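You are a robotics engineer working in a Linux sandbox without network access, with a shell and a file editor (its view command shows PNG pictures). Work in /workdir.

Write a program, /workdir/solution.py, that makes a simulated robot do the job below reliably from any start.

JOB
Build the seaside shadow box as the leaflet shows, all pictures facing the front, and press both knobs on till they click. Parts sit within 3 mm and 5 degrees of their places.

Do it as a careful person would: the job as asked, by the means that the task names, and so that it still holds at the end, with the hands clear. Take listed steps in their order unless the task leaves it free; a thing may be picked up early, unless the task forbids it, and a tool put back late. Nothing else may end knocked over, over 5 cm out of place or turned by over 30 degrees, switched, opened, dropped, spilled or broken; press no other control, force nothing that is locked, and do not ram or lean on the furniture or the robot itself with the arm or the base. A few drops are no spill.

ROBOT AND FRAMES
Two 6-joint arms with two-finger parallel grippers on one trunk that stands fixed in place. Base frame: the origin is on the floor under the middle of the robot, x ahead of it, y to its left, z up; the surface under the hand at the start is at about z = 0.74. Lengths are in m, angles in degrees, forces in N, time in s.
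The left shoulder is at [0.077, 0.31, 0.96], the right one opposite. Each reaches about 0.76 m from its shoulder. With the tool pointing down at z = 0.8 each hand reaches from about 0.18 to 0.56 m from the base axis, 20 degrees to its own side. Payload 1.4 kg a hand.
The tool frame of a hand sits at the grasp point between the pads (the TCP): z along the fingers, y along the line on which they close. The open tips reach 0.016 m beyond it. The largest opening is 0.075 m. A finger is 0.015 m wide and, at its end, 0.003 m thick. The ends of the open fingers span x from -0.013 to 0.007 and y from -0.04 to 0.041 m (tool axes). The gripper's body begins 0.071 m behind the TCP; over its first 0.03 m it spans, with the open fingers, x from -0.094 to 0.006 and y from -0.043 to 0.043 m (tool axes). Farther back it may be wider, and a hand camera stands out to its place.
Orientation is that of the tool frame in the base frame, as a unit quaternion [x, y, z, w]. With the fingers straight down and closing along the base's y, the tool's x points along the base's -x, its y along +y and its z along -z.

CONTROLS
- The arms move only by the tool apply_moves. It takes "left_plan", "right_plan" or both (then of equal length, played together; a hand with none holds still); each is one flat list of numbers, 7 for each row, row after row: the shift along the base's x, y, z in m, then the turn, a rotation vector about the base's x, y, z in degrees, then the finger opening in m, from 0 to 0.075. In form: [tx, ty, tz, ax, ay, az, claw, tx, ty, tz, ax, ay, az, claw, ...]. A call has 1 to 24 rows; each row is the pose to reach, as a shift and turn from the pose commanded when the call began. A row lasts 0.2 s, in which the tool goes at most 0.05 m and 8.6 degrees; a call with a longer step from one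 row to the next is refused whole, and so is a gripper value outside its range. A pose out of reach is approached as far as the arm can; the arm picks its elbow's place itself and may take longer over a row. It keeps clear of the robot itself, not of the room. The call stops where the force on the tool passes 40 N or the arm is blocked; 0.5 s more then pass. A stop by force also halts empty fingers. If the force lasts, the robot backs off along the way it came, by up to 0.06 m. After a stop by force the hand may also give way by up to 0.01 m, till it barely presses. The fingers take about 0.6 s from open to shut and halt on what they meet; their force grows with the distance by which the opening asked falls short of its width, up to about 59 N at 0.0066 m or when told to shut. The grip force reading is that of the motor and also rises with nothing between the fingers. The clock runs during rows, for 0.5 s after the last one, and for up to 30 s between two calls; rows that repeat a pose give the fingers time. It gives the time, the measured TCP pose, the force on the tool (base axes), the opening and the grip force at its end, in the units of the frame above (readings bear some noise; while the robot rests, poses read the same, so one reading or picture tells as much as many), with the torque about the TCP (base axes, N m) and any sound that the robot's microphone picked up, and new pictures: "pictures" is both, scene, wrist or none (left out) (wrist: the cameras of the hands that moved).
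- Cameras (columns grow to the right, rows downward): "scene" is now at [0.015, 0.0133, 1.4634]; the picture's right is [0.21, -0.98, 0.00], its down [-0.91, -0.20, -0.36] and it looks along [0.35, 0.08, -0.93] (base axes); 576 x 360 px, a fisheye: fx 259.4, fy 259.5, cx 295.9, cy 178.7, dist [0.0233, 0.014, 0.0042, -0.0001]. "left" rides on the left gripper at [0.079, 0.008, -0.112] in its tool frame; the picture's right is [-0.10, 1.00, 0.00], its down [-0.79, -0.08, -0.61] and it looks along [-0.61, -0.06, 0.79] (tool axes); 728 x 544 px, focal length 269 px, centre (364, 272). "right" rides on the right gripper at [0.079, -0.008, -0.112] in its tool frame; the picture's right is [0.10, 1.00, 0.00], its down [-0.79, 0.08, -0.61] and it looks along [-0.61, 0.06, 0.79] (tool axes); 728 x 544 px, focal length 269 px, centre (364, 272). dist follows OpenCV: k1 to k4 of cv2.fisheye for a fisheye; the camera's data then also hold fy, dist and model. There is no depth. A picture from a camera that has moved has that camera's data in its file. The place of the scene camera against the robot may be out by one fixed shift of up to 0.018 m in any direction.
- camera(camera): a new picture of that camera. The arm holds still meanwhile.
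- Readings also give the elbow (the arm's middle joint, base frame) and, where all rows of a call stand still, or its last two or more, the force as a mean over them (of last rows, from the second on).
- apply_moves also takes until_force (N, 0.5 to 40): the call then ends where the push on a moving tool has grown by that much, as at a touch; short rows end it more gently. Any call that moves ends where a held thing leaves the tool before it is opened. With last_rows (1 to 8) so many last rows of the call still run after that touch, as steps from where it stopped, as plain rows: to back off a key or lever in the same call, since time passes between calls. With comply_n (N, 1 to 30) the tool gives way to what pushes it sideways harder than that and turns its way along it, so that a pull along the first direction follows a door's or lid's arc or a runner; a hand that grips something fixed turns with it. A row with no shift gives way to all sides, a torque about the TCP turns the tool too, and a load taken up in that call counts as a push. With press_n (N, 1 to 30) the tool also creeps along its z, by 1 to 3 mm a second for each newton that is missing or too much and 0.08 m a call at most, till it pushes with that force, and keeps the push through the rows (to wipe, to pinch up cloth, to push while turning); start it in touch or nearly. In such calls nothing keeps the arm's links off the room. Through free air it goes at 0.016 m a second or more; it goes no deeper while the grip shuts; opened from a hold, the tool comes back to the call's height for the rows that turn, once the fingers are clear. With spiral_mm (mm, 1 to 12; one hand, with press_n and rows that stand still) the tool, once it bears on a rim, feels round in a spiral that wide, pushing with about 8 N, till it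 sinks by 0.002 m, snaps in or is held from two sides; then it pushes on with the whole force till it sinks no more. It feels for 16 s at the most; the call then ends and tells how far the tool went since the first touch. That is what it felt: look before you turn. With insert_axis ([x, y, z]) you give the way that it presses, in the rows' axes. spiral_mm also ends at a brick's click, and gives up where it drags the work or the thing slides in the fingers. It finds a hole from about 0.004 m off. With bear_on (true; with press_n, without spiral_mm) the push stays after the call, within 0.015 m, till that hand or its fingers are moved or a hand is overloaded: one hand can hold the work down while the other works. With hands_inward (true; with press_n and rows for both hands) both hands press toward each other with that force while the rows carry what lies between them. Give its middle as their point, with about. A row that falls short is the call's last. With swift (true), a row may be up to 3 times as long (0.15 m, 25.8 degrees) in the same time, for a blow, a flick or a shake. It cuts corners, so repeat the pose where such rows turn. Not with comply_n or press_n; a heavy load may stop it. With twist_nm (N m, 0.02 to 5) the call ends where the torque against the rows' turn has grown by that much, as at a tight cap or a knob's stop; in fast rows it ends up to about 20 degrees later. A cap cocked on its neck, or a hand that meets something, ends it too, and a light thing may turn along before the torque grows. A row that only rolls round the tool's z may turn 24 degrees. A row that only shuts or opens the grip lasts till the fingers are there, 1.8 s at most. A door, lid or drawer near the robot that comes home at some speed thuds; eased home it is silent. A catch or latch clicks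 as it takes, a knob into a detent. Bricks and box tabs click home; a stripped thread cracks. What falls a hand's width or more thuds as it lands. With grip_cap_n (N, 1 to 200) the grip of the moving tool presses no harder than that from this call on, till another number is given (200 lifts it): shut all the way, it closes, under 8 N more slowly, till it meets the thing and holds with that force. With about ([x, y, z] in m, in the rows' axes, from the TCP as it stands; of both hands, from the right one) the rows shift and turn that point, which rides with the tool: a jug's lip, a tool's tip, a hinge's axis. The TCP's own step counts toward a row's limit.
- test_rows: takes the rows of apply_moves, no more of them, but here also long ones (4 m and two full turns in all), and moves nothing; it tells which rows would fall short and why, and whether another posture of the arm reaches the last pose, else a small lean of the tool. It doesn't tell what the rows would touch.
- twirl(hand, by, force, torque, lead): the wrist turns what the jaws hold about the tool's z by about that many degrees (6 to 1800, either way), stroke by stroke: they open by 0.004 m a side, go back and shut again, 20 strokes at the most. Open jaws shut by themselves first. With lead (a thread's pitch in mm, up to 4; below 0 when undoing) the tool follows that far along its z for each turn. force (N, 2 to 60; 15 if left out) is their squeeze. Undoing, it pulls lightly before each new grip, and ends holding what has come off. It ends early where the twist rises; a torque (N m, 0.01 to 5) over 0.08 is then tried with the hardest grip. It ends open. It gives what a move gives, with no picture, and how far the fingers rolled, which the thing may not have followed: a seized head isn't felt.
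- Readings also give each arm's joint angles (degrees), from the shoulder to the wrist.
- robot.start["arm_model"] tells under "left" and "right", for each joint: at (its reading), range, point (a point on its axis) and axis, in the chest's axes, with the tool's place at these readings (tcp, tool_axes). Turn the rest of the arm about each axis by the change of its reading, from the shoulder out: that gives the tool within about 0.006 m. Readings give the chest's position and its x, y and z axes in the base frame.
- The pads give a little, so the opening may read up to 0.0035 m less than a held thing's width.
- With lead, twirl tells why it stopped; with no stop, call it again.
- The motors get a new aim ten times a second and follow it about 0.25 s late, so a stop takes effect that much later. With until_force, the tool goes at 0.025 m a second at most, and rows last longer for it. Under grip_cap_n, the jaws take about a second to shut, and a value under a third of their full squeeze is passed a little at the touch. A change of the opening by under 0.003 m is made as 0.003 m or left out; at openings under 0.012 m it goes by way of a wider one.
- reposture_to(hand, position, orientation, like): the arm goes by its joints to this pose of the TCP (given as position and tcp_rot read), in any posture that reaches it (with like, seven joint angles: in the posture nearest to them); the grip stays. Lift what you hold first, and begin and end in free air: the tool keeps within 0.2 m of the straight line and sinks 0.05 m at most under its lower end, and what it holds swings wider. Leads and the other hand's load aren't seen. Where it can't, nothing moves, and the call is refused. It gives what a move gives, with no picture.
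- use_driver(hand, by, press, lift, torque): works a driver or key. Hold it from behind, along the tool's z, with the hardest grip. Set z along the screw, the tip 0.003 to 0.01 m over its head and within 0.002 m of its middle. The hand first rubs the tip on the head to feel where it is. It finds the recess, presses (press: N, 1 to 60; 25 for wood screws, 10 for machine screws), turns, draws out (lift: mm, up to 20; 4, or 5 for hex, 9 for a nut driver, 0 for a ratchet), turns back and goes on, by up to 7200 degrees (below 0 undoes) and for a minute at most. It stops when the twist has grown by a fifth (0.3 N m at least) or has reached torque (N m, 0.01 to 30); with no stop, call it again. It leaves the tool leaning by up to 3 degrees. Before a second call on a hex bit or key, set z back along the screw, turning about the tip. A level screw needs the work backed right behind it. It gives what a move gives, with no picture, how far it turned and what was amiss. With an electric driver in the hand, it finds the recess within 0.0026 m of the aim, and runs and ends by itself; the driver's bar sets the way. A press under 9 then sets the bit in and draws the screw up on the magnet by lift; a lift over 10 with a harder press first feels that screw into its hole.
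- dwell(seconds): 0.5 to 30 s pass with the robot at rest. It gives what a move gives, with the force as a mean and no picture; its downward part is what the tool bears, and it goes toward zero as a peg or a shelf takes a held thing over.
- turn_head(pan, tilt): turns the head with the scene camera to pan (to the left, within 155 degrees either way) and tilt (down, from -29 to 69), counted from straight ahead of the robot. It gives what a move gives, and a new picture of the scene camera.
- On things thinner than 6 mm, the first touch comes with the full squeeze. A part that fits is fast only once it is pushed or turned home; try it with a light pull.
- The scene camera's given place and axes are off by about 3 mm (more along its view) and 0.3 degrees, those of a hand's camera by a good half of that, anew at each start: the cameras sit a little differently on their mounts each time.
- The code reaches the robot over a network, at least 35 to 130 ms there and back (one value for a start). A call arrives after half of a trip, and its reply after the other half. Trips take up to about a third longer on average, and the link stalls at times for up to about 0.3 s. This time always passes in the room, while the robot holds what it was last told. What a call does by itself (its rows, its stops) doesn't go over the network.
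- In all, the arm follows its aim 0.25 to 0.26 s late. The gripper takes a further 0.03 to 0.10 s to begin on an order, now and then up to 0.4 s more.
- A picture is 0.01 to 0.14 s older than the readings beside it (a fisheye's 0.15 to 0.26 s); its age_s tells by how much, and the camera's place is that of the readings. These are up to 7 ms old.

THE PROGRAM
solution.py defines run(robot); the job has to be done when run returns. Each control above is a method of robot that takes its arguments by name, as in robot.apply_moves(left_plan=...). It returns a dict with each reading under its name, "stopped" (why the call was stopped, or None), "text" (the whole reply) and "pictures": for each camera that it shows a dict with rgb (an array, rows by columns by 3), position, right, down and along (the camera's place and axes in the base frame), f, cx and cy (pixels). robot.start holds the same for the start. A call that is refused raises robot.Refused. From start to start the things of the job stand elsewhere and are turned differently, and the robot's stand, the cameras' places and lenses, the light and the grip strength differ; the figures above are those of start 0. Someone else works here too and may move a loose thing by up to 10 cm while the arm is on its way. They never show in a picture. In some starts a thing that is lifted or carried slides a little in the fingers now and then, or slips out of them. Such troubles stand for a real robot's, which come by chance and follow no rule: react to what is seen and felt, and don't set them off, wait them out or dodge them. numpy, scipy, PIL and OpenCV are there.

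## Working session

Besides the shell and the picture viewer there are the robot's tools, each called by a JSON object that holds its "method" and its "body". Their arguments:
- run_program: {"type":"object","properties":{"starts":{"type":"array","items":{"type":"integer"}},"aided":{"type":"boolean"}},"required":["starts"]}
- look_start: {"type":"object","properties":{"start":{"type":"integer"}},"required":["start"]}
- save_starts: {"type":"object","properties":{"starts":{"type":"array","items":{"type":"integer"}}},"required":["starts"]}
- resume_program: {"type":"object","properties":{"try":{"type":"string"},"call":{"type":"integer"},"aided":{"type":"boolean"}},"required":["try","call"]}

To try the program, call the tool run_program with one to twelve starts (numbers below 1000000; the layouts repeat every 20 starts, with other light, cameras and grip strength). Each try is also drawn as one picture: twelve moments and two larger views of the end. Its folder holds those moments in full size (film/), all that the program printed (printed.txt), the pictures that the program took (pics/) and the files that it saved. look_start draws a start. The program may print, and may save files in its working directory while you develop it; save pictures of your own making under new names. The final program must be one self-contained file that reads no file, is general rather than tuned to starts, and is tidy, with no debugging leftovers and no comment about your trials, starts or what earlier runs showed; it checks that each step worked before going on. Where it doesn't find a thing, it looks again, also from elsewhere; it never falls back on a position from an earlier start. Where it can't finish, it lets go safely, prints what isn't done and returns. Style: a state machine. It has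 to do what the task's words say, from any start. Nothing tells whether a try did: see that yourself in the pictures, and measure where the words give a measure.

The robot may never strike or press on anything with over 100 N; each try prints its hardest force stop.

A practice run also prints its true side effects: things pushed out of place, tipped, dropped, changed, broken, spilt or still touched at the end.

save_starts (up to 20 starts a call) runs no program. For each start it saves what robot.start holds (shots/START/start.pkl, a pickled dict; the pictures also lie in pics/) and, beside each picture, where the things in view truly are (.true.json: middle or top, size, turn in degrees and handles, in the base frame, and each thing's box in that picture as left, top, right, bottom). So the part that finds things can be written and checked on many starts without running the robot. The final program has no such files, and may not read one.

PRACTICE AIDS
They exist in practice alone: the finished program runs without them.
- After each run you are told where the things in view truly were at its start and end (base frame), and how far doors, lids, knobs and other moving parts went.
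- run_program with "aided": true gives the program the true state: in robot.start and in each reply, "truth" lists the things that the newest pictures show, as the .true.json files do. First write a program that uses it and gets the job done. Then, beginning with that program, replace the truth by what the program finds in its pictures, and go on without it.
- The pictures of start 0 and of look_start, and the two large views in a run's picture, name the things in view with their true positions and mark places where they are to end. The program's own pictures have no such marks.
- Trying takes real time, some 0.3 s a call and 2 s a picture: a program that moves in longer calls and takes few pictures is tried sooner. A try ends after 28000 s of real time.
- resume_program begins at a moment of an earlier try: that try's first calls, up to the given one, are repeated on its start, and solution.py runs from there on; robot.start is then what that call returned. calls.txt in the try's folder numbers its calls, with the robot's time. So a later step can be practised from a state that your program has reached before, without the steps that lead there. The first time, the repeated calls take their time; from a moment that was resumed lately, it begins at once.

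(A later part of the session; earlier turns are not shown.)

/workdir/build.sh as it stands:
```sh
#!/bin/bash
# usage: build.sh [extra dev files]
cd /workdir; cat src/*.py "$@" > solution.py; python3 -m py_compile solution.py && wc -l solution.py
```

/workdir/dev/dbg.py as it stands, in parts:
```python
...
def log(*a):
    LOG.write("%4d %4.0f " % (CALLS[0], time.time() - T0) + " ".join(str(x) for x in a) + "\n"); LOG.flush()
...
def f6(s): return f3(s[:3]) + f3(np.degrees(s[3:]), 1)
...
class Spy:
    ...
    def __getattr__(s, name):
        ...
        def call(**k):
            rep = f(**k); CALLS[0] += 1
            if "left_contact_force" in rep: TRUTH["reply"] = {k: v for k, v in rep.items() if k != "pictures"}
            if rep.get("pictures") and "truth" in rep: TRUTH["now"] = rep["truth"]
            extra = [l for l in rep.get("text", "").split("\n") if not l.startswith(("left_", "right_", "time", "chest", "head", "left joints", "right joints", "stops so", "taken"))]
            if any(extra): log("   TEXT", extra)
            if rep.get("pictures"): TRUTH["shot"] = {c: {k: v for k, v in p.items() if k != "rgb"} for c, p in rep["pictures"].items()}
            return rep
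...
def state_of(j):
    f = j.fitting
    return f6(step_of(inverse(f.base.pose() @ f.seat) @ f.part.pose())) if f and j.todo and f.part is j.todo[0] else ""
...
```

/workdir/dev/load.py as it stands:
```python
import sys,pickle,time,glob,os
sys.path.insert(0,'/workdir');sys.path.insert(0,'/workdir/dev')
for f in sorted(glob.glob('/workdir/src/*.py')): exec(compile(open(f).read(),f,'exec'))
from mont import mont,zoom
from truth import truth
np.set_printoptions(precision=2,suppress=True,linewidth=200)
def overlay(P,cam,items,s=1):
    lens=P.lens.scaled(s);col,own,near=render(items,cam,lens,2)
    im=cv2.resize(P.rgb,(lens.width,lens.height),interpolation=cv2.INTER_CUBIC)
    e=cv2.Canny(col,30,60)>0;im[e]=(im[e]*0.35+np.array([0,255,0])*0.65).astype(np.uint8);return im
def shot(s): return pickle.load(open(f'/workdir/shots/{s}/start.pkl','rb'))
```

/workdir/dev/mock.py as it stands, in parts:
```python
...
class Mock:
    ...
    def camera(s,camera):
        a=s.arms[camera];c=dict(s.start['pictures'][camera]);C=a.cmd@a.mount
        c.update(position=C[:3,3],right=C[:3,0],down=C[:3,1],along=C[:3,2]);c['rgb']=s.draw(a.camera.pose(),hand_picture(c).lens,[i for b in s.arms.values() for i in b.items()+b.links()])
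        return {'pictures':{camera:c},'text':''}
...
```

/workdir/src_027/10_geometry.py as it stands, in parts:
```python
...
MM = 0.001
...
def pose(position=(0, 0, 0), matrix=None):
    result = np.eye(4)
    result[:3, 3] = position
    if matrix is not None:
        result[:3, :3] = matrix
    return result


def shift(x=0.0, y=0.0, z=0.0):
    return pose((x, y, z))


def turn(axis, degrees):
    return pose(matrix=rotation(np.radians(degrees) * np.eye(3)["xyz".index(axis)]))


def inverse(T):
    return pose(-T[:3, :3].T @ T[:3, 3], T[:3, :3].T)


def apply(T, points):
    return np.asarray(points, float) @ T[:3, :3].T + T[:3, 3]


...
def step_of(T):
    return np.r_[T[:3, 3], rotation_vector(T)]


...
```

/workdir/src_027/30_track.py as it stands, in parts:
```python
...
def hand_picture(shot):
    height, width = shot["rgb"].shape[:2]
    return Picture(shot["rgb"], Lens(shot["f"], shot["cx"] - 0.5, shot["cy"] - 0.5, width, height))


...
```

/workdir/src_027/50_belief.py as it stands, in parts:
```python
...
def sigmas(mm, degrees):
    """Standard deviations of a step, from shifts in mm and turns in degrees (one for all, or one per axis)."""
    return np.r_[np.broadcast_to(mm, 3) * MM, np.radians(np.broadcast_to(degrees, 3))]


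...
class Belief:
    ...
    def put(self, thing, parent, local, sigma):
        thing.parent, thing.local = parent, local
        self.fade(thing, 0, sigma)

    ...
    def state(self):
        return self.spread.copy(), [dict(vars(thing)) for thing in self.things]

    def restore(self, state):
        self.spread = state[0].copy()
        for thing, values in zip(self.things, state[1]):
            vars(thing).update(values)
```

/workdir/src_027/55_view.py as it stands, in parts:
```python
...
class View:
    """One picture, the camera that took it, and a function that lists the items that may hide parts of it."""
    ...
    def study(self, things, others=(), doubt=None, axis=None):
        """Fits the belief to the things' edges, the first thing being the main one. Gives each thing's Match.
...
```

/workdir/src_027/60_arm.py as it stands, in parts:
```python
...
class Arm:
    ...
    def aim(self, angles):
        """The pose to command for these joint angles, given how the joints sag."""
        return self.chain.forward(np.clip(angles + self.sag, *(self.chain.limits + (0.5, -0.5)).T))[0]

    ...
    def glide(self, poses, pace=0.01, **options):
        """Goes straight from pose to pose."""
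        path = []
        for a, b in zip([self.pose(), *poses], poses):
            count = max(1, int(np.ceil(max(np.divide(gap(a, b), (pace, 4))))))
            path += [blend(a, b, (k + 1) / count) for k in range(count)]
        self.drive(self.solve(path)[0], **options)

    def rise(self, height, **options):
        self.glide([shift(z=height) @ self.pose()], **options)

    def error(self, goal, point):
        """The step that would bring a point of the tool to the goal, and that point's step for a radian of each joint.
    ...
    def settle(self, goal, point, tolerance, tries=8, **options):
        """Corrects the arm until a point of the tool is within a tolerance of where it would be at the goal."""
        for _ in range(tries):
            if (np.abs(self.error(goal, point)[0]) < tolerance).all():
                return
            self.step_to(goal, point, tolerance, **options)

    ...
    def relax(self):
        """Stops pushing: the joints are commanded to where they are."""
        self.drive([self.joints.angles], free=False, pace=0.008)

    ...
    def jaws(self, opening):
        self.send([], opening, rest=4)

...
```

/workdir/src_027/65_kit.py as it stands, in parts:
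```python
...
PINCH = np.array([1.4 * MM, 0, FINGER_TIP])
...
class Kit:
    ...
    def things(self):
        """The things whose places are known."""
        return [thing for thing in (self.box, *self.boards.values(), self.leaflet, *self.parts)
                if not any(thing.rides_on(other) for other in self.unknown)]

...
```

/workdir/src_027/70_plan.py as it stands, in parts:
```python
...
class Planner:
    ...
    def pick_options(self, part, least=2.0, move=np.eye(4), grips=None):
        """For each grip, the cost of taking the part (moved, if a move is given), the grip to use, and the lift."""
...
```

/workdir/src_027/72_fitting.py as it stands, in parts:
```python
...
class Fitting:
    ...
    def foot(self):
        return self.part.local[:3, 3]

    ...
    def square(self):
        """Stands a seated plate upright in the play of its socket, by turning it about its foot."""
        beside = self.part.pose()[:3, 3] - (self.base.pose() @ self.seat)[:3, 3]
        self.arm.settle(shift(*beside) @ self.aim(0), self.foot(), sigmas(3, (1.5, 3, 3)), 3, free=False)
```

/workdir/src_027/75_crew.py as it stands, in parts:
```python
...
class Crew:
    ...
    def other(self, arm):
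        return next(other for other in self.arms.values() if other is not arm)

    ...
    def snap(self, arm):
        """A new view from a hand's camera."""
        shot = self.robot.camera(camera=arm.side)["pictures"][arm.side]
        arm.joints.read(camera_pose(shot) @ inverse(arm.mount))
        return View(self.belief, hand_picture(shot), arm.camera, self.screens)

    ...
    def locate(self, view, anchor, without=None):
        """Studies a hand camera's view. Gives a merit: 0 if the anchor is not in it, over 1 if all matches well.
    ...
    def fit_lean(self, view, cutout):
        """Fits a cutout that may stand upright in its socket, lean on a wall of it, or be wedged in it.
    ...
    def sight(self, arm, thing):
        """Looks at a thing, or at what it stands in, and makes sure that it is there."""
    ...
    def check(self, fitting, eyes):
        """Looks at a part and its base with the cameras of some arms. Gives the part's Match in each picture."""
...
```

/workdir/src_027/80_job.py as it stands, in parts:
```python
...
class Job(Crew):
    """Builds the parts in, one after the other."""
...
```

```bash
cd /workdir && cat > /tmp/exp3.py <<'E'

def series(j, tag, n):
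    arm, part = j.fitting.arm, j.fitting.part
    w = j.other(arm)
    reps = [j.robot.camera(camera=w.side) for _ in range(n)]
    out = []
    for k, rep in enumerate(reps):
        view = View(j.belief, hand_picture(rep["pictures"][w.side]), w.camera, j.screens)
        if k == 0: j.locate(view, j.kit.box, part)
        best = (-1, 0)
        st = j.belief.state()
        for a in (0, 2, -2, 4.5, -4.5):
            j.belief.restore(st)
            j.belief.put(part, j.kit.box, part.seat @ turn("x", a), sigmas((0.3, 0.2, 0.2), (2, 0.2, 0.5)))
            m = view.study([part], [x for x in j.kit.things() if x is not part], 0)[part]
            best = max(best, (m.share, np.degrees(step_of(inverse(part.seat) @ part.local)[3])))
            if m.share > 0.85: break
        j.belief.restore(st)
        out.append("%.2f:%+.1f" % (rep.get("time", 0) % 100 if rep.get("time") else 0, best[1]))
    log("  TILT", tag, "fingers y %.1f" % (1000 * apply(inverse(j.kit.box.pose() @ part.seat) @ arm.pose(), PINCH)[1]), "w%.1f" % (arm.width * 1000), " ".join(out))
    return best[1]
def release(self):
    fitting = self.fitting
    arm, part = fitting.arm, fitting.part
    fitting.square()
    home = inverse(self.kit.box.pose()) @ fitting.aim(0)
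    self.belief.put(part, fitting.base, fitting.seat, sigmas((0.5, 0.5, 1.5), (1.5, 1, 0.7)))
    def go(y, n=1):
        arm.settle(self.kit.box.pose() @ shift(y=y * MM) @ home, PINCH, sigmas((3, 0.35, 3), 3), n)
    for y in (0, 0.8, -0.8, 1.3, 0):
        go(y, 3)
        arm.jaws(0.0)
        series(self, "held %.1f" % y, 1)
        arm.jaws(part.thickness + self.CAGE)
        series(self, "cage", 8)
        arm.jaws(0.02)
        series(self, "open", 12)
    raise KeyboardInterrupt
Job.release = release
E
./build.sh dev/dbg.py /tmp/res.py /tmp/exp3.py
```

```text
2887 solution.py
```

{"method": "resume_program", "body": {"try": "027_start50", "call": 277, "aided": true}}

```text
start 50: the program ran to its end; ended at 519 s after 2 calls; force stops 0; side effects: sb wheel is still touched; picture: runs/030_start50/film.png
truly, at the start (base frame, m): shadow box frame middle [0.469, -0.101, 0.8], turned 57.0 degrees; surf cutout middle [0.373, 0.266, 0.76], turned -89.0 degrees; beach hut cutout middle [0.375, 0.119, 0.77], turned -89.0 degrees; boat cutout middle [0.43, 0.119, 0.778], turned -89.0 degrees; wave cutout middle [0.428, 0.266, 0.765], turned -89.0 degrees; pier cutout middle [0.488, 0.28, 0.778], turned -89.0 degrees; lighthouse cutout middle [0.49, 0.11, 0.791], turned -89.0 degrees; big wheel cutout middle [0.489, 0.19, 0.791], turned -89.0 degrees; striped side panel middle [0.563, 0.272, 0.792], turned -89.0 degrees; striped side panel middle [0.565, 0.14, 0.792], turned -89.0 degrees; sky panel middle [0.575, -0.397, 0.792], turned -89.0 degrees; clear pane middle [0.52, -0.399, 0.792], turned -89.0 degrees; top frame middle [0.4, -0.326, 0.761], turned 77.0 degrees; corner knob middle [0.379, -0.537, 0.756], turned -89.0 degrees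; corner knob middle [0.488, -0.516, 0.756], turned 39.0 degrees; panel board middle [0.461, -0.43, 0.75], turned -89.0 degrees
truly, at the end (base frame, m): shadow box frame middle [0.368, -0.057, 0.8], turned -2.0 degrees; surf cutout middle [0.367, -0.093, 0.766], turned -2.0 degrees; beach hut cutout middle [0.332, -0.072, 0.776], turned -2.0 degrees; boat cutout middle [0.406, -0.075, 0.784], turned -2.0 degrees; wave cutout middle [0.368, -0.056, 0.771], turned -2.0 degrees; pier cutout middle [0.337, -0.036, 0.784], turned -2.0 degrees; lighthouse cutout middle [0.417, -0.037, 0.797], turned -2.0 degrees; big wheel cutout middle [0.373, -0.02, 0.797], turned -2.0 degrees; striped side panel middle [0.563, 0.272, 0.792], turned -89.0 degrees; striped side panel middle [0.565, 0.14, 0.792], turned -89.0 degrees; sky panel middle [0.575, -0.397, 0.792], turned -89.0 degrees; clear pane middle [0.52, -0.399, 0.792], turned -89.0 degrees; top frame middle [0.4, -0.326, 0.761], turned 77.0 degrees; cutout board middle [0.479, 0.205, 0.75], turned -89.0 degrees; panel board middle [0.461, -0.43, 0.75], turned -89.0 degrees; shadow box leaflet middle [0.802, -0.159, 0.873], turned -91.0 degrees
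release
    series(self, "held %.1f" % y, 1)
    ~~~~~~^^^^^^^^^^^^^^^^^^^^^^^^^^
  File "solution.py", line 2857, in series
    if k == 0: j.locate(view, j.kit.box, part)
               ~~~~~~~~^^^^^^^^^^^^^^^^^^^^^^^
  File "solution.py", line 2768, in g
    c = before(self, *a, **k) if before else None
        ~~~~~~^^^^^^^^^^^^^^^
  File "solution.py", line 2782, in pre_locate
    STUDIES.clear(); SNAPS[-1]["steps"].append(("locate", anchor.name, without and without.name)); return relative(view, anchor), view.doubt(anchor)
                     ~~~~~^^^^
IndexError: list index out of range

left: 8 real 5 s
```

```bash
cd /workdir && d=$(ls -d runs/0*_start50 | tail -1); grep -E "TILT|Trace|Error" $d/log.txt | cut -c1-250; sed -n 280,300p $d/calls.txt | tr '\n' ';'
```

```text
 279    5 Traceback (most recent call last):
IndexError: list index out of range
```

```bash
cd /workdir && sed -i 's/    fitting.square()/    fitting.square(); self.snap(self.other(arm))/' /tmp/exp3.py && ./build.sh dev/dbg.py /tmp/res.py /tmp/exp3.py
```

```text
2887 solution.py
```

{"method": "resume_program", "body": {"try": "027_start50", "call": 277, "aided": true}}

```text
start 50: the program ran to its end; ended at 569 s after 127 calls; force stops 0; side effects: none; picture: runs/031_start50/film.png
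truly, at the start (base frame, m): shadow box frame middle [0.469, -0.101, 0.8], turned 57.0 degrees; surf cutout middle [0.373, 0.266, 0.76], turned -89.0 degrees; beach hut cutout middle [0.375, 0.119, 0.77], turned -89.0 degrees; boat cutout middle [0.43, 0.119, 0.778], turned -89.0 degrees; wave cutout middle [0.428, 0.266, 0.765], turned -89.0 degrees; pier cutout middle [0.488, 0.28, 0.778], turned -89.0 degrees; lighthouse cutout middle [0.49, 0.11, 0.791], turned -89.0 degrees; big wheel cutout middle [0.489, 0.19, 0.791], turned -89.0 degrees; striped side panel middle [0.563, 0.272, 0.792], turned -89.0 degrees; striped side panel middle [0.565, 0.14, 0.792], turned -89.0 degrees; sky panel middle [0.575, -0.397, 0.792], turned -89.0 degrees; clear pane middle [0.52, -0.399, 0.792], turned -89.0 degrees; top frame middle [0.4, -0.326, 0.761], turned 77.0 degrees; corner knob middle [0.379, -0.537, 0.756], turned -89.0 degrees; corner knob middle [0.488, -0.516, 0.756], turned 39.0 degrees; panel board middle [0.461, -0.43, 0.75], turned -89.0 degrees
truly, at the end (base frame, m): shadow box frame middle [0.368, -0.056, 0.8], turned -2.0 degrees; surf cutout middle [0.367, -0.092, 0.766], turned -2.0 degrees; beach hut cutout middle [0.332, -0.072, 0.776], turned -2.0 degrees; boat cutout middle [0.406, -0.075, 0.784], turned -2.0 degrees; wave cutout middle [0.368, -0.055, 0.771], turned -2.0 degrees; pier cutout middle [0.337, -0.036, 0.784], turned -2.0 degrees; lighthouse cutout middle [0.417, -0.037, 0.797], turned -2.0 degrees; big wheel cutout middle [0.374, -0.019, 0.797], turned -1.0 degrees; striped side panel middle [0.563, 0.272, 0.792], turned -89.0 degrees; striped side panel middle [0.565, 0.14, 0.792], turned -89.0 degrees; sky panel middle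 [0.575, -0.397, 0.792], turned -89.0 degrees; clear pane middle [0.52, -0.399, 0.792], turned -89.0 degrees; top frame middle [0.4, -0.326, 0.761], turned 77.0 degrees; cutout board middle [0.479, 0.205, 0.75], turned -89.0 degrees; panel board middle [0.461, -0.43, 0.75], turned -89.0 degrees; shadow box leaflet middle [0.802, -0.159, 0.873], turned -91.0 degrees
left: 8 real 135 s
```

```bash
cd /workdir && d=$(ls -d runs/0*_start50 | tail -1); grep -E "TILT|Trace|Error" $d/log.txt | cut -c1-250; sed -n 280,300p $d/calls.txt | tr '\n' ';'
```

```text
 280    6   TILT held 0.0 fingers y -0.3 w3.2 0.00:-0.2
 289   14   TILT cage fingers y -0.1 w6.3 0.00:-0.2 0.00:-0.2 0.00:-0.2 0.00:-0.2 0.00:-0.2 0.00:-0.2 0.00:-0.2 0.00:-0.2
 302   26   TILT open fingers y -0.2 w20.2 0.00:-0.3 0.00:-0.3 0.00:-0.3 0.00:-0.3 0.00:-0.3 0.00:-0.3 0.00:-0.3 0.00:-0.3 0.00:-0.4 0.00:-0.3 0.00:-0.3 0.00:-0.3
 306   32   TILT held 0.8 fingers y -0.2 w3.2 0.00:-0.5
 315   42   TILT cage fingers y 0.1 w6.3 0.00:-0.0 0.00:-0.1 0.00:-0.2 0.00:+0.3 0.00:-0.3 0.00:-0.1 0.00:-0.3 0.00:-0.1
 328   54   TILT open fingers y 0.3 w20.2 0.00:+2.6 0.00:+2.6 0.00:+2.6 0.00:+2.6 0.00:+2.6 0.00:+2.5 0.00:+2.6 0.00:+2.6 0.00:+2.5 0.00:+2.6 0.00:+2.6 0.00:+2.6
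 331   59   TILT held -0.8 fingers y -0.8 w3.2 0.00:-0.2
 340   68   TILT cage fingers y -0.7 w6.3 0.00:-0.9 0.00:-0.2 0.00:-0.9 0.00:+0.1 0.00:-0.7 0.00:-0.6 0.00:+0.1 0.00:-1.0
 353   80   TILT open fingers y -0.7 w20.2 0.00:-0.1 0.00:-0.1 0.00:-0.1 0.00:-0.2 0.00:-0.2 0.00:-0.1 0.00:-0.1 0.00:-0.2 0.00:-0.2 0.00:-0.1 0.00:-0.1 0.00:-0.2
 357   86   TILT held 1.3 fingers y 0.0 w3.2 0.00:-0.7
 366   97   TILT cage fingers y 1.2 w6.3 0.00:-0.6 0.00:-0.6 0.00:-0.7 0.00:-0.7 0.00:-0.6 0.00:-0.7 0.00:-0.7 0.00:-0.7
 379  110   TILT open fingers y 1.4 w20.2 0.00:-0.6 0.00:-0.6 0.00:-0.6 0.00:-0.6 0.00:-0.6 0.00:-0.6 0.00:-0.7 0.00:-0.6 0.00:-0.7 0.00:-0.6 0.00:-0.6 0.00:-0.6
 382  116   TILT held 0.0 fingers y 0.0 w3.2 0.00:-0.7
 391  124   TILT cage fingers y 0.0 w6.1 0.00:-0.4 0.00:-0.4 0.00:-0.4 0.00:-0.4 0.00:-0.4 0.00:-0.4 0.00:-0.4 0.00:-0.5
 404  135   TILT open fingers y 0.0 w20.2 0.00:-0.5 0.00:-0.5 0.00:-0.5 0.00:-0.5 0.00:-0.5 0.00:-0.5 0.00:-0.5 0.00:-0.5 0.00:-0.5 0.00:-0.5 0.00:-0.5 0.00:-0.5
280 519.5 s camera;281 521.3 s apply_moves;282 521.5 s camera;283 521.6 s camera;284 521.7 s camera;285 521.8 s camera;286 521.9 s camera;287 522.0 s camera;288 522.1 s camera;289 522.2 s camera;290 524.6 s apply_moves;291 524.7 s camera;292 524.8 s camera;293 524.9 s camera;294 525.0 s camera;295 525.1 s camera;296 525.2 s camera;297 525.3 s camera;298 525.4 s camera;299 525.6 s camera;300 525.7 s camera;
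```

```bash
cd /workdir && cat > /tmp/exp4.py <<'E'

CYCLE = [0]
def tt(j, tag):
    arm = j.fitting.arm
    j.snap(arm)
    t = [t for t in TRUTH["now"] if "wheel" in t["name"]]
    log("  TILT", tag, t[0]["tilt"] if t else None, t[0]["centre"] if t else None, state_of(j) if tag == "held" else "", "hand", f6(arm.error(REF[0], PINCH)[0]), "w%.1f" % (arm.width * 1000))
REF = [None]
def release(self):
    fitting = self.fitting
    arm, part = fitting.arm, fitting.part
    variant = CYCLE[0] % 2
    log("STATE release exp", CYCLE[0], "variant", variant, state_of(self))
    lift = self.lift
    fitting.square()
    if variant:
        arm.relax()
        self.check(fitting, [arm])
        beside = part.pose()[:3, 3] - (fitting.base.pose() @ fitting.seat)[:3, 3]
        arm.settle(shift(*beside) @ fitting.aim(0), fitting.foot(), sigmas(3, (0.5, 3, 3)), 3, free=False)
    REF[0] = arm.pose()
    tt(self, "held")
    arm.jaws(0.028)
    tt(self, "OPEN %d" % variant)
    self.belief.put(part, fitting.base, fitting.seat, sigmas((0.5, 0.5, 1.5), (1.5, 1, 0.7)))
    CYCLE[0] += 1
    if CYCLE[0] >= 18: raise KeyboardInterrupt
    if [t for t in TRUTH["now"] if "wheel" in t["name"]][0]["tilt"] < 2:
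        side = (1, -1)[CYCLE[0] // 2 % 2]
        here = arm.pose()
        arm.jaws(0.012)
        arm.glide([shift(*self.kit.box.pose()[:3, 1] * side * (0.007 + 0.001 * (CYCLE[0] % 3))) @ here, here], pace=0.004, free=False)
        arm.jaws(0.028)
    arm.rise(lift, pace=0.006)
    view = self.sight(arm, self.kit.box)
    self.fit_lean(view, part)
    self.part = part
    cost, self.grip, self.lift = min(self.plan.pick_options(self.part, grips=self.part.crowns), key=by_first)
    return self.pick
Job.release = release
E
./build.sh dev/dbg.py /tmp/res.py /tmp/exp4.py
```

```text
2888 solution.py
```

{"method": "resume_program", "body": {"try": "027_start50", "call": 277, "aided": true}}

```text
start 50: the program ran to its end; ended at 850 s after 296 calls; force stops 0; side effects: none; picture: runs/032_start50/film.png
truly, at the start (base frame, m): shadow box frame middle [0.469, -0.101, 0.8], turned 57.0 degrees; surf cutout middle [0.373, 0.266, 0.76], turned -89.0 degrees; beach hut cutout middle [0.375, 0.119, 0.77], turned -89.0 degrees; boat cutout middle [0.43, 0.119, 0.778], turned -89.0 degrees; wave cutout middle [0.428, 0.266, 0.765], turned -89.0 degrees; pier cutout middle [0.488, 0.28, 0.778], turned -89.0 degrees; lighthouse cutout middle [0.49, 0.11, 0.791], turned -89.0 degrees; big wheel cutout middle [0.489, 0.19, 0.791], turned -89.0 degrees; striped side panel middle [0.563, 0.272, 0.792], turned -89.0 degrees; striped side panel middle [0.565, 0.14, 0.792], turned -89.0 degrees; sky panel middle [0.575, -0.397, 0.792], turned -89.0 degrees; clear pane middle [0.52, -0.399, 0.792], turned -89.0 degrees; top frame middle [0.4, -0.326, 0.761], turned 77.0 degrees; corner knob middle [0.379, -0.537, 0.756], turned -89.0 degrees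; corner knob middle [0.488, -0.516, 0.756], turned 39.0 degrees; panel board middle [0.461, -0.43, 0.75], turned -89.0 degrees
truly, at the end (base frame, m): shadow box frame middle [0.368, -0.056, 0.8], turned -2.0 degrees; surf cutout middle [0.367, -0.092, 0.766], turned -2.0 degrees; beach hut cutout middle [0.332, -0.072, 0.776], turned -2.0 degrees; boat cutout middle [0.406, -0.075, 0.784], turned -2.0 degrees; wave cutout middle [0.368, -0.055, 0.771], turned -2.0 degrees; pier cutout middle [0.337, -0.036, 0.784], turned -2.0 degrees; lighthouse cutout middle [0.417, -0.037, 0.797], turned -2.0 degrees; big wheel cutout middle [0.374, -0.02, 0.797], turned -2.0 degrees; striped side panel middle [0.563, 0.272, 0.792], turned -89.0 degrees; striped side panel middle [0.565, 0.14, 0.792], turned -89.0 degrees; sky panel middle [0.575, -0.397, 0.792], turned -89.0 degrees; clear pane middle [0.52, -0.399, 0.792], turned -89.0 degrees; top frame middle [0.4, -0.326, 0.761], turned 77.0 degrees; cutout board middle [0.479, 0.205, 0.75], turned -89.0 degrees; panel board middle [0.461, -0.43, 0.75], turned -89.0 degrees; shadow box leaflet middle [0.802, -0.159, 0.873], turned -91.0 degrees
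left: 8 real 454 s
```

```bash
cd /workdir && d=$(ls -d runs/0*_start50 | tail -1); grep -E "TILT|Trace|Error|release exp|TROUB" $d/log.txt | cut -c1-170
```

```text
 277    1 STATE release exp 0 variant 0 (-0.5 0.1 -0.1)(-0.1 0.2 0.2)
 278    2   TILT held 0 [0.373, -0.02, 0.797] (-0.3 -0.2 -0.2)(-0.1 0.2 0.2) hand (-0.2 0.3 0.1)(0.0 0.0 -0.0) w3.2
 280    5   TILT OPEN 0 0 [0.373, -0.02, 0.797]  hand (-0.4 0.0 0.1)(0.0 -0.0 -0.0) w28.1
 293   25 STATE release exp 1 variant 1 (-0.9 0.1 -0.0)(-4.1 0.6 0.2)
 298   35   TILT held 1 [0.373, -0.019, 0.798] (-0.8 0.3 0.8)(-0.3 -0.4 0.1) hand (0.3 -0.6 -0.0)(0.1 0.1 -0.1) w2.9
 300   38   TILT OPEN 1 0 [0.374, -0.02, 0.797]  hand (0.2 -0.9 0.0)(-0.1 0.2 -0.1) w27.9
 313   57 STATE release exp 2 variant 0 (-0.3 0.3 0.0)(-0.2 0.1 0.0)
 314   59   TILT held 0 [0.373, -0.019, 0.797] (-0.3 0.3 0.0)(-0.2 0.1 0.0) hand (-0.0 0.0 -0.0)(0.0 0.0 0.0) w2.9
 316   61   TILT OPEN 0 0 [0.373, -0.02, 0.797]  hand (0.1 0.0 -0.0)(0.0 0.0 0.0) w27.9
 329   80 STATE release exp 3 variant 1 (-0.3 -0.1 0.1)(0.2 0.4 0.3)
 332   84   TILT held 0 [0.373, -0.02, 0.797] (-0.2 0.1 0.1)(0.2 0.5 0.4) hand (0.0 -0.0 0.0)(-0.0 -0.0 -0.0) w2.9
 334   87   TILT OPEN 1 0 [0.373, -0.02, 0.797]  hand (-0.0 -0.0 -0.0)(-0.0 -0.0 -0.0) w27.9
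 349  107 STATE release exp 4 variant 0 (-0.5 0.2 0.3)(-3.7 0.3 -0.2)
 351  110   TILT held 1 [0.373, -0.019, 0.799] (-1.4 0.4 2.1)(-0.6 0.0 -0.0) hand (0.5 -0.8 -0.4)(0.1 0.1 -0.1) w2.9
 353  113   TILT OPEN 0 2 [0.374, -0.018, 0.797]  hand (-0.8 -0.0 0.6)(-0.2 0.1 -0.0) w27.9
 363  131 STATE release exp 5 variant 1 (-0.4 0.1 0.3)(-1.7 0.4 0.2)
 367  138   TILT held 1 [0.373, -0.019, 0.797] (-0.3 0.0 0.5)(-0.4 -0.8 -0.4) hand (0.0 0.0 0.0)(0.0 0.0 0.0) w2.9
 369  141   TILT OPEN 1 0 [0.374, -0.02, 0.797]  hand (-0.0 0.3 0.3)(0.0 0.1 0.0) w27.9
 382  161 STATE release exp 6 variant 0 (-0.2 0.4 1.8)(0.4 0.4 0.2)
 383  163   TILT held 0 [0.374, -0.02, 0.799] (-0.3 0.5 1.8)(0.4 0.4 0.2) hand (0.0 -0.0 0.0)(-0.0 -0.0 -0.0) w2.9
 385  167   TILT OPEN 0 0 [0.374, -0.02, 0.797]  hand (-0.2 -0.2 0.0)(-0.0 -0.0 -0.0) w27.9
 398  189 STATE release exp 7 variant 1 (-0.1 0.2 0.9)(2.9 -0.1 0.1)
 402  194   TILT held 1 [0.373, -0.02, 0.797] (-1.0 -0.0 0.5)(0.2 -0.2 -0.3) hand (-0.0 0.0 -0.0)(0.0 0.0 -0.0) w2.9
 404  197   TILT OPEN 1 1 [0.373, -0.02, 0.797]  hand (-0.0 0.0 -1.2)(-0.1 -0.0 0.0) w27.9
 418  220 STATE release exp 8 variant 0 (-0.9 0.3 0.4)(-3.4 0.4 0.1)
 420  223   TILT held 1 [0.373, -0.019, 0.798] (-1.6 -0.0 1.4)(-0.3 -0.2 -0.0) hand (0.4 -0.4 -0.1)(0.1 -0.0 -0.1) w2.9
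 422  225   TILT OPEN 0 0 [0.373, -0.02, 0.797]  hand (0.7 -0.6 0.7)(-0.2 -0.4 -0.1) w27.9
 435  246 STATE release exp 9 variant 1 (-0.3 0.3 0.1)(-1.4 0.1 0.1)
 439  252   TILT held 1 [0.373, -0.019, 0.797] (-0.5 -0.4 0.3)(-0.3 -1.0 -0.3) hand (0.0 -0.4 0.3)(0.1 0.1 0.0) w2.9
 441  256   TILT OPEN 1 0 [0.374, -0.02, 0.797]  hand (-0.2 -0.2 0.6)(0.2 0.2 0.0) w27.9
 454  276 STATE release exp 10 variant 0 (-0.4 0.1 0.2)(2.3 0.3 0.3)
 456  279   TILT held 0 [0.373, -0.02, 0.797] (-0.3 0.5 -0.1)(0.1 -0.1 -0.1) hand (0.0 -0.2 0.2)(0.0 0.1 0.1) w2.9
 458  282   TILT OPEN 0 5 [0.373, -0.017, 0.797]  hand (0.1 -0.5 0.3)(0.1 0.2 0.1) w27.9
 469  299 STATE release exp 11 variant 1 (-1.1 0.1 0.3)(-4.5 0.8 0.1)
 473  306   TILT held 1 [0.373, -0.019, 0.799] (-0.5 0.1 2.6)(-0.4 -0.2 0.2) hand (-0.0 0.0 -0.0)(0.0 0.0 0.0) w2.9
 475  309   TILT OPEN 1 0 [0.374, -0.02, 0.797]  hand (-0.1 0.2 -0.0)(0.0 0.0 0.0) w27.9
 488  328 STATE release exp 12 variant 0 (-0.4 0.2 0.4)(-3.5 0.2 0.3)
 490  331   TILT held 1 [0.373, -0.019, 0.797] (-1.6 0.3 0.8)(-0.3 -0.1 -0.3) hand (0.0 -0.4 -0.1)(0.1 0.1 0.0) w2.9
 492  333   TILT OPEN 0 2 [0.373, -0.018, 0.797]  hand (0.2 0.0 -0.2)(-0.2 0.1 -0.3) w27.9
 503  348 STATE release exp 13 variant 1 (-0.4 -0.2 -0.1)(-1.4 0.2 -0.1)
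 507  353   TILT held 1 [0.372, -0.019, 0.797] (-0.9 -0.2 0.1)(-0.2 -1.0 -0.7) hand (0.3 -0.3 0.2)(0.1 0.0 0.0) w2.9
 509  355   TILT OPEN 1 0 [0.373, -0.02, 0.797]  hand (0.5 -0.3 0.2)(0.1 -0.0 -0.3) w27.9
 522  374 STATE release exp 14 variant 0 (-0.5 0.2 0.6)(2.4 0.4 0.0)
 524  377   TILT held 1 [0.372, -0.02, 0.798] (0.0 0.7 0.7)(-0.0 -0.5 -0.1) hand (0.1 -0.3 0.3)(0.0 0.1 -0.0) w2.9
 526  379   TILT OPEN 0 3 [0.373, -0.022, 0.797]  hand (0.4 -0.2 0.3)(0.3 -0.2 -0.1) w27.9
 535  396 STATE release exp 15 variant 1 (-0.5 0.3 0.1)(3.2 0.3 -0.1)
 539  402   TILT held 1 [0.372, -0.02, 0.798] (-0.6 0.1 1.1)(0.0 -0.4 -0.2) hand (0.0 0.0 0.0)(0.0 0.0 0.0) w2.9
 541  404   TILT OPEN 1 0 [0.373, -0.02, 0.797]  hand (0.3 -0.5 -0.0)(-0.1 -0.1 -0.0) w27.9
 554  425 STATE release exp 16 variant 0 (-1.0 0.2 0.4)(-2.7 0.6 0.0)
 556  428   TILT held 1 [0.373, -0.019, 0.798] (-1.4 -0.4 1.1)(-0.4 -0.0 -0.2) hand (0.4 -0.2 0.0)(0.1 0.0 -0.1) w2.9
 558  430   TILT OPEN 0 2 [0.374, -0.018, 0.797]  hand (0.5 -0.4 0.6)(-0.2 0.2 0.0) w27.9
 567  445 STATE release exp 17 variant 1 (-0.2 0.3 0.1)(-1.5 0.2 0.2)
 571  451   TILT held 1 [0.373, -0.019, 0.797] (-0.1 -0.0 0.3)(-0.4 -0.8 -0.3) hand (-0.0 -0.0 -0.0)(0.0 0.0 -0.0) w2.9
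 573  454   TILT OPEN 1 0 [0.374, -0.02, 0.797]  hand (-0.1 -0.2 0.0)(0.0 -0.0 -0.0) w27.9
```

```bash
cd /workdir && sed -n 710,812p runs/027_start47/log.txt | cut -c1-230
```

```text
 550 1536 STATE pick top frame x0 lean0 yaw180
 552 1546   reach right (0.237 -0.277 0.806) (0.7 -0.4 -1.2)(0.1 -0.3 -0.1) q (5 7 140 35 90 13) off (-0.1 -0.3 0.2 -2.5 0.4 -0.5) w38.1
 553 1547   look#145R panel board  500:0.99:0.91 d2.6 (0.8 -2.6 -2.1)(-0.6 -0.0 -0.2) err(-2 -2 -1) y-0.2 t0/0 
 553 1547     spot top frame 500:0.90 d0.6 (-0.3 -0.1 0.0)(-0.0 0.0 -0.1) err(-2 -2 -0) y0.2 t0/0 => 
 553 1547   settle 0 (-0.9 -2.0 -2.8)(-0.1 0.3 -0.4) -> (-0.9 -2.0 -2.8)(-0.1 0.3 -0.4)
 554 1549   glide (0.2 1.1 -0.1)(0.2 0.1 -0.1) w38.1 F(-1.3 -0.8 0.9) T(0.00 0.00 0.01)
 555 1550   look#146R panel board  500:0.93:0.86 d1.2 (-0.3 -0.2 0.1)(-0.1 -0.0 0.1) err(-2 -2 -1) y-0.2 t0/0 
 555 1550     spot top frame 500:0.79 d1.0 (0.0 -0.0 0.0)(0.0 0.0 0.0) err(-2 -2 -0) y0.2 t0/0 => 
 558 1554   settle 3 (-0.3 0.8 -2.2)(0.2 0.1 0.1) -> (1.2 0.3 0.4)(-0.0 -0.5 0.1)
 559 1556   jaws 13.1 (-0.3 -0.0 -0.0)(0.1 -0.1 0.0) F(-0.2 0.1 0.4) T(0.05 0.03 -0.01)
 560 1558   glide (-1.2 -1.1 1.1)(-0.0 0.5 -0.1) w13.1 F(0.1 1.1 -1.8) T(0.01 -0.04 0.01)
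 560 1558 STATE carry top frame 
 562 1571   reach right (0.319 -0.018 0.904) (13.0 5.4 -6.2)(0.7 -2.8 -0.3) q (45 39 70 78 90 7) off (-0.1 -0.3 0.2 -2.7 0.4 -0.4) w13.1
 563 1574   seek box False (0.318 -0.019 0.741) 38 err(-2 -2 -0) y0.5 t0/0
 563 1574   look#147R box LOST 500:0.24:0.70/500:0.24:0.70 d2.7 (0.0 0.0 0.0)(0.0 0.0 0.0) err(-2 -2 -0) y0.5 t0/0 BAD:box 500:0.24,beach huts 82:0.23,left side panel 131:0.00
 564 1581   wait
 565 1585   seek box False (0.318 -0.019 0.741) 38 err(-2 -2 -0) y0.5 t0/0
 565 1585   look#148R box LOST 500:0.27:0.70/500:0.31:0.71 d2.7 (0.0 0.0 0.0)(0.0 0.0 0.0) err(-2 -2 -0) y0.5 t0/0 BAD:box 500:0.31,beach huts 82:0.24,left side panel 131:0.00
 565 1585 TROUBLE the box is not in sight
 565 1585 STATE recover top frame 
 566 1591   jaws 28.2 (-1.4 0.7 -2.0)(-0.1 -0.4 -0.2) F(-0.2 -0.5 -0.1) T(0.02 -0.03 0.02)
 567 1594   jaws 13.1 (0.3 0.4 0.3)(0.0 -0.1 -0.1) F(-1.8 -2.3 1.5) T(-0.24 0.10 -0.02)
 568 1597   glide (-1.2 0.3 2.6)(-0.1 0.0 0.0) w13.1 F(-0.2 0.0 -2.0) T(0.01 -0.04 0.02)
 568 1597 STATE survey top frame 
 570 1607   reach right (0.186 -0.480 0.990) (-0.6 -0.8 -0.3)(-0.2 0.2 -0.1) q (-53 -0 103 80 89 3) off (-0.1 -0.3 0.2 -2.7 0.4 -0.4) w13.1
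 571 1610 STATE carry top frame 
 573 1622   reach right (0.318 -0.017 0.904) (6.4 6.7 -9.7)(1.8 -0.7 -0.4) q (46 38 69 77 91 7) off (-0.0 -0.3 0.2 -2.7 0.4 -0.4) w13.1
 574 1625   seek box True (0.317 -0.018 0.740) 38 err(-3 -1 -1) y0.4 t0/0
 574 1626   look#150R box  500:0.43:0.73/500:0.42:0.73/500:0.41:0.73 d4.0 (-0.0 3.3 0.5)(0.9 0.2 -0.0) err(-2 -1 -0) y0.4 t0/0 
 575 1633   seek box True (0.318 -0.018 0.740) 38 err(-2 -1 -1) y0.3 t0/0
 575 1633   look#151R box  500:0.43:0.73/500:0.43:0.73/500:0.44:0.74 d0.4 (-0.0 0.0 0.0)(0.0 0.0 -0.0) err(-2 -1 -0) y0.4 t0/0 
 575 1634     spot top frame 500:0.85 d6.9 (6.8 -0.0 -1.3)(-0.2 -20.1 0.0) err(-3 -1 -1) y-0.2 t20/19 => (-0.3 -8.7 41.5)(-2.8 -19.4 0.9)
 575 1634 STATE make_way top frame 
 575 1634 STATE put_back top frame 
 577 1648   reach right (0.241 -0.278 0.809) (2.4 -1.5 -14.6)(-0.3 -1.7 1.2) q (2 26 120 59 85 10) off (0.0 -0.3 0.2 -2.7 0.7 -0.3) w13.4
 578 1650   look#152R panel board  500:0.91:0.89 d2.8 (2.2 -2.5 -1.4)(-0.4 -0.3 -0.1) err(-2 -2 -1) y-0.2 t0/0 
 579 1651   look#153R panel board  500:0.94:0.90 d0.4 (-0.1 -0.1 0.1)(0.0 0.0 0.0) err(-2 -2 -1) y-0.2 t0/0 
 579 1651     spot top frame 500:0.06 d7.4 (0.0 0.0 0.0)(0.0 0.0 0.0) err(0 -2 -7) y1.0 t2/38 => (-0.9 4.3 50.2)(0.7 1.4 -1.1)
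 579 1651 STATE insert top frame in hand (-3.9 -0.0 1.6)(0.2 -20.5 -0.0) eyes 1
 582 1657   settle 3 (0.9 -4.3 -20.1)(-0.7 -1.4 1.1) -> (3.8 -3.0 -18.6)(-0.0 -1.7 0.7)
 583 1661    TEXT ['stopped in row 9 (right hand): the force on the tool passed its limit at 42 N (the readings are from after the stop); the commanded pose is now the measured one']
 584 1664   wait
 584 1664 TROUBLE the right arm was stopped: stopped in row 9 (right hand): the force on the tool passed its limit at 42 N (the readings are from after the stop); the commanded pose is now the measured one
 584 1664 STATE recover top frame 
 585 1666   jaws 28.2 (-0.4 -0.1 -0.4)(0.0 -0.3 0.0) F(0.2 -0.1 0.0) T(0.04 0.00 -0.02)
 586 1668   jaws 13.4 (0.0 0.0 0.0)(0.0 0.0 0.0) F(3.4 0.6 4.6) T(-0.17 0.14 0.07)
 588 1677   glide (-7.9 0.3 11.1)(-0.2 1.5 -0.1) w13.4 F(0.0 0.3 -1.7) T(0.01 -0.03 -0.05)
 588 1677 STATE survey top frame 
 589 1684   reach right (0.186 -0.480 0.990) (-6.6 -3.8 8.2)(0.3 1.5 -0.1) q (-52 -0 104 77 90 3) off (-0.0 -0.3 0.2 -2.7 0.5 -0.4) w13.4
 590 1686 STATE make_way top frame 
 590 1687 STATE drag top frame box (0.317 -0.018) 39 -> (0.320 -0.043) 112
 592 1701   reach left (0.369 0.049 0.874) (-1.5 1.2 0.0)(0.6 0.2 0.1) q (39 45 67 72 91 -12) off (-0.4 0.1 0.4 -4.2 -1.2 -1.0) w22.1
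 593 1702   look#155L box  500:0.91:0.82 d3.9 (1.5 -0.7 -0.4)(0.0 -0.1 -0.0) err(-2 -1 -0) y0.5 t0/0 
 593 1702   settle 0 (-1.2 2.0 0.3)(0.6 0.2 -0.0) -> (-1.2 2.0 0.3)(0.6 0.2 -0.0)
 594 1706   glide (-0.5 0.1 -0.2)(0.2 0.2 -0.1) w22.1 F(-2.3 1.1 0.1) T(-0.02 0.02 0.02)
 595 1707   look#156L box  500:0.90:0.81 d1.4 (0.0 0.1 -0.2)(0.1 -0.0 0.1) err(-2 -1 -0) y0.6 t0/0 BAD:big wheel 226:0.35
 596 1709   settle 1 (-1.0 -0.3 -2.0)(0.1 0.2 -0.0) -> (1.2 -0.2 1.4)(0.3 -0.4 -0.1)
 597 1712   jaws 2.9 (-0.7 -0.0 0.4)(0.1 -0.2 0.0) F(-3.4 2.5 0.1) T(0.00 -0.02 -0.06)
 598 1721   glide (-4.1 -3.4 -2.6)(-0.1 0.8 -0.6) w3.2 F(3.1 -1.6 2.5) T(0.09 0.07 -0.36)
 599 1731   glide (-2.9 -1.7 -2.5)(-0.1 0.4 0.1) w3.2 F(3.3 -0.5 0.3) T(-0.02 0.00 -0.36)
 600 1740   glide (-5.6 -2.4 -2.6)(0.1 0.7 -0.1) w2.9 F(3.0 -0.6 2.4) T(-0.01 0.06 -0.32)
 601 1744   glide (-5.2 -2.6 -2.4)(0.1 0.7 0.1) w2.9 F(4.4 -1.6 3.1) T(0.07 0.24 -0.13)
 602 1749   glide (-4.6 -2.7 -2.6)(0.1 0.7 0.1) w2.9 F(2.1 0.2 2.2) T(0.07 0.18 -0.13)
 603 1753   glide (-4.6 -2.7 -2.4)(-0.0 0.5 0.1) w2.9 F(-0.2 1.3 2.3) T(0.05 0.08 -0.10)
 604 1762   glide (-4.2 -2.0 -2.5)(0.2 0.5 -0.7) w2.9 F(3.1 -0.6 0.5) T(0.03 0.07 -0.28)
 605 1772   glide (-3.5 -1.5 -2.5)(0.0 0.2 -0.3) w2.9 F(0.5 -0.8 1.1) T(-0.03 0.03 -0.32)
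 606 1781   glide (-4.2 -1.3 -2.4)(-0.0 0.1 0.1) w3.2 F(2.5 -0.3 1.6) T(0.01 0.02 -0.33)
 607 1784    relax (-10.9 -215.4 206.8)(-9.4 -20.6 -46.6) F(-1.1 0.3 0.8) T(0.04 0.04 -0.11)
 607 1784   towed (1.8 -5.7 0.3)(-0.3 -0.1 -0.2)
 608 1786   jaws 22.1 (-0.2 0.2 0.0)(-0.0 0.1 0.0) F(-0.3 0.2 0.3) T(0.02 -0.01 -0.01)
 609 1788   glide (-1.7 -0.9 2.3)(-0.2 -0.1 -0.0) w22.1 F(0.9 0.2 -0.6) T(-0.06 -0.01 0.04)
 610 1790   look#157L box  500:0.95:0.84 d11.6 (-0.1 2.1 1.3)(0.2 0.1 -1.1) err(-1 -0 -1) y0.2 t0/0 BAD:big wheel 211:0.36
 610 1790 STATE carry top frame 
 610 1790   reach right (0.325 -0.043 0.905) NO WAY
 612 1802   reach left (0.186 0.480 0.990) (-1.0 -1.9 -1.3)(-0.5 -0.0 -0.3) q (-52 1 102 82 92 4) off (-0.3 0.1 0.4 -4.2 -1.2 -1.0) w22.1
 614 1815   reach right (0.325 -0.043 0.905) (-7.7 -7.1 -2.0)(-0.7 2.9 0.7) q (28 21 101 57 72 98) off (0.0 -0.3 0.2 -2.7 0.5 -0.4) w13.4
 615 1816   look#158R box  352:0.65:0.69 d3.0 (3.1 -1.0 0.0)(-0.1 -0.6 0.2) err(-1 -1 -1) y0.2 t0/0 
 616 1818   look#159R box  350:0.63:0.69 d0.4 (0.0 -0.0 -0.0)(0.0 -0.0 0.0) err(-1 -1 -1) y0.2 t0/0 
 616 1818     spot top frame 500:0.16 d10.5 (0.0 0.0 0.0)(0.0 0.0 0.0) err(-2 -3 -6) y-0.7 t3/20 => (10.5 7.5 35.5)(0.8 -3.4 -0.8)
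 616 1818 STATE insert top frame in hand (-4.0 0.0 1.6)(0.1 -20.5 -0.0) eyes 1
 619 1826   settle 3 (-10.5 -7.5 -6.0)(-0.8 3.4 0.8) -> (-7.0 -6.9 -0.3)(-1.2 2.0 0.2)
 620 1829   glide (-2.0 -6.5 0.9)(-1.5 1.3 0.0) w13.4 F(0.1 -2.8 7.0) T(-0.45 -0.43 -0.12)
 623 1835   settle 3 (-2.7 -7.3 -0.0)(-1.5 1.3 0.0) -> (-2.2 -6.3 0.8)(-0.8 1.1 -0.3)
 624 1836   look#160R box  359:0.72:0.81 d1.1 (0.1 1.2 0.2)(0.2 -0.1 0.0) err(-1 -1 -1) y0.2 t0/0 
 624 1836     spot top frame 500:0.84 d10.5 (-1.6 0.4 2.7)(1.5 7.7 -0.2) err(-2 -1 -1) y0.5 t7/7 => (0.6 8.1 22.5)(2.6 6.4 0.1)
 627 1843   settle 3 (-0.6 -8.1 -2.0)(-2.6 -6.4 -0.1) -> (-0.9 1.5 5.7)(0.8 -0.1 -0.0)
 628 1844   look#161R box  412:0.73:0.86 d1.3 (-0.2 -0.8 0.4)(-0.2 -0.1 -0.0) err(-1 -1 -1) y0.2 t0/0 
 628 1844     spot top frame 500:0.87 d0.7 (-0.0 0.0 -0.0)(0.0 0.0 0.0) err(-2 -1 -1) y0.3 t1/1 => (0.3 -1.1 14.5)(-0.7 0.2 0.0)
 634 1856   settle 6 (-0.3 1.1 5.0)(0.7 -0.2 -0.0) -> (-0.5 1.9 1.4)(0.0 -0.3 0.0)
 635 1857    down (0.2 -1.1 8.7)(-0.6 0.2 0.1) F(0.1 -0.5 0.1) T(0.06 0.01 0.05)
 636 1859    down (0.2 -1.5 1.6)(-1.3 0.1 0.1) F(-1.9 -1.4 1.9) T(-0.06 -0.18 -0.06)
 637 1860    down (0.4 -1.1 1.4)(-1.2 0.1 -0.0) F(-3.1 -1.8 6.4) T(-0.18 -0.42 -0.11)
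 638 1863    push (3, 0.0) (0.8 -1.2 -0.1)(-0.3 -0.1 0.2) F(0.4 -0.5 6.4) T(0.03 -0.35 -0.02)
 639 1866    relax (-0.2 -1.0 0.8)(-0.2 0.2 0.1) F(1.3 0.6 2.4) T(-0.10 -0.19 0.02)
 639 1866   lowered (0, 0) h0.8
 640 1867   look#162R box  500:0.64:0.83 d2.3 (0.6 -0.1 -0.0)(-0.0 -0.0 -0.1) err(-2 -1 -1) y0.1 t0/0 
 640 1867     spot top frame 500:0.89 d2.4 (-0.0 0.1 0.0)(0.1 -0.1 -0.1) err(-2 -1 -1) y0.3 t0/0 => (0.2 -0.5 0.9)(0.0 0.1 0.2)
 640 1867 STATE release top frame 
 641 1869   jaws 38.4 (-0.2 -0.5 0.1)(0.1 -0.0 0.0) F(0.7 0.1 0.5) T(0.00 -0.03 0.01)
 642 1870   glide (-0.0 1.9 1.3)(0.2 -0.1 0.0) w38.4 F(-0.9 -0.9 -1.4) T(0.04 -0.03 0.04)
 642 1870 STATE inspect top frame 
 643 1871   look#163R box  432:0.66:0.86 d1.9 (0.1 -0.4 0.2)(-0.1 -0.1 -0.1) err(-2 -2 -1) y0.1 t0/0 
 643 1871     spot top frame 500:0.87 d2.0 (0.1 -0.1 0.2)(0.2 0.1 0.2) err(-2 -1 -1) y0.3 t0/0 => (0.1 -0.1 0.6)(0.2 0.1 0.2)
```

```bash
cd /workdir && python3 dev/lk.py 027_start47 146,147,150,153 120,100,620,470 2>&1 | tail -5
```

```text
146 [np.float64(1.796303464113398), {'count': 500, 'share': 0.7924386858940125, 'seen': True, 'clear': True, 'missing': False}]
147 [0]
150 [np.float64(1.1627768706598873)]
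153 [np.float64(1.8415109897382091), {'count': 500, 'share': 0.055091336369514465, 'seen': False, 'clear': False, 'missing': True}]
```

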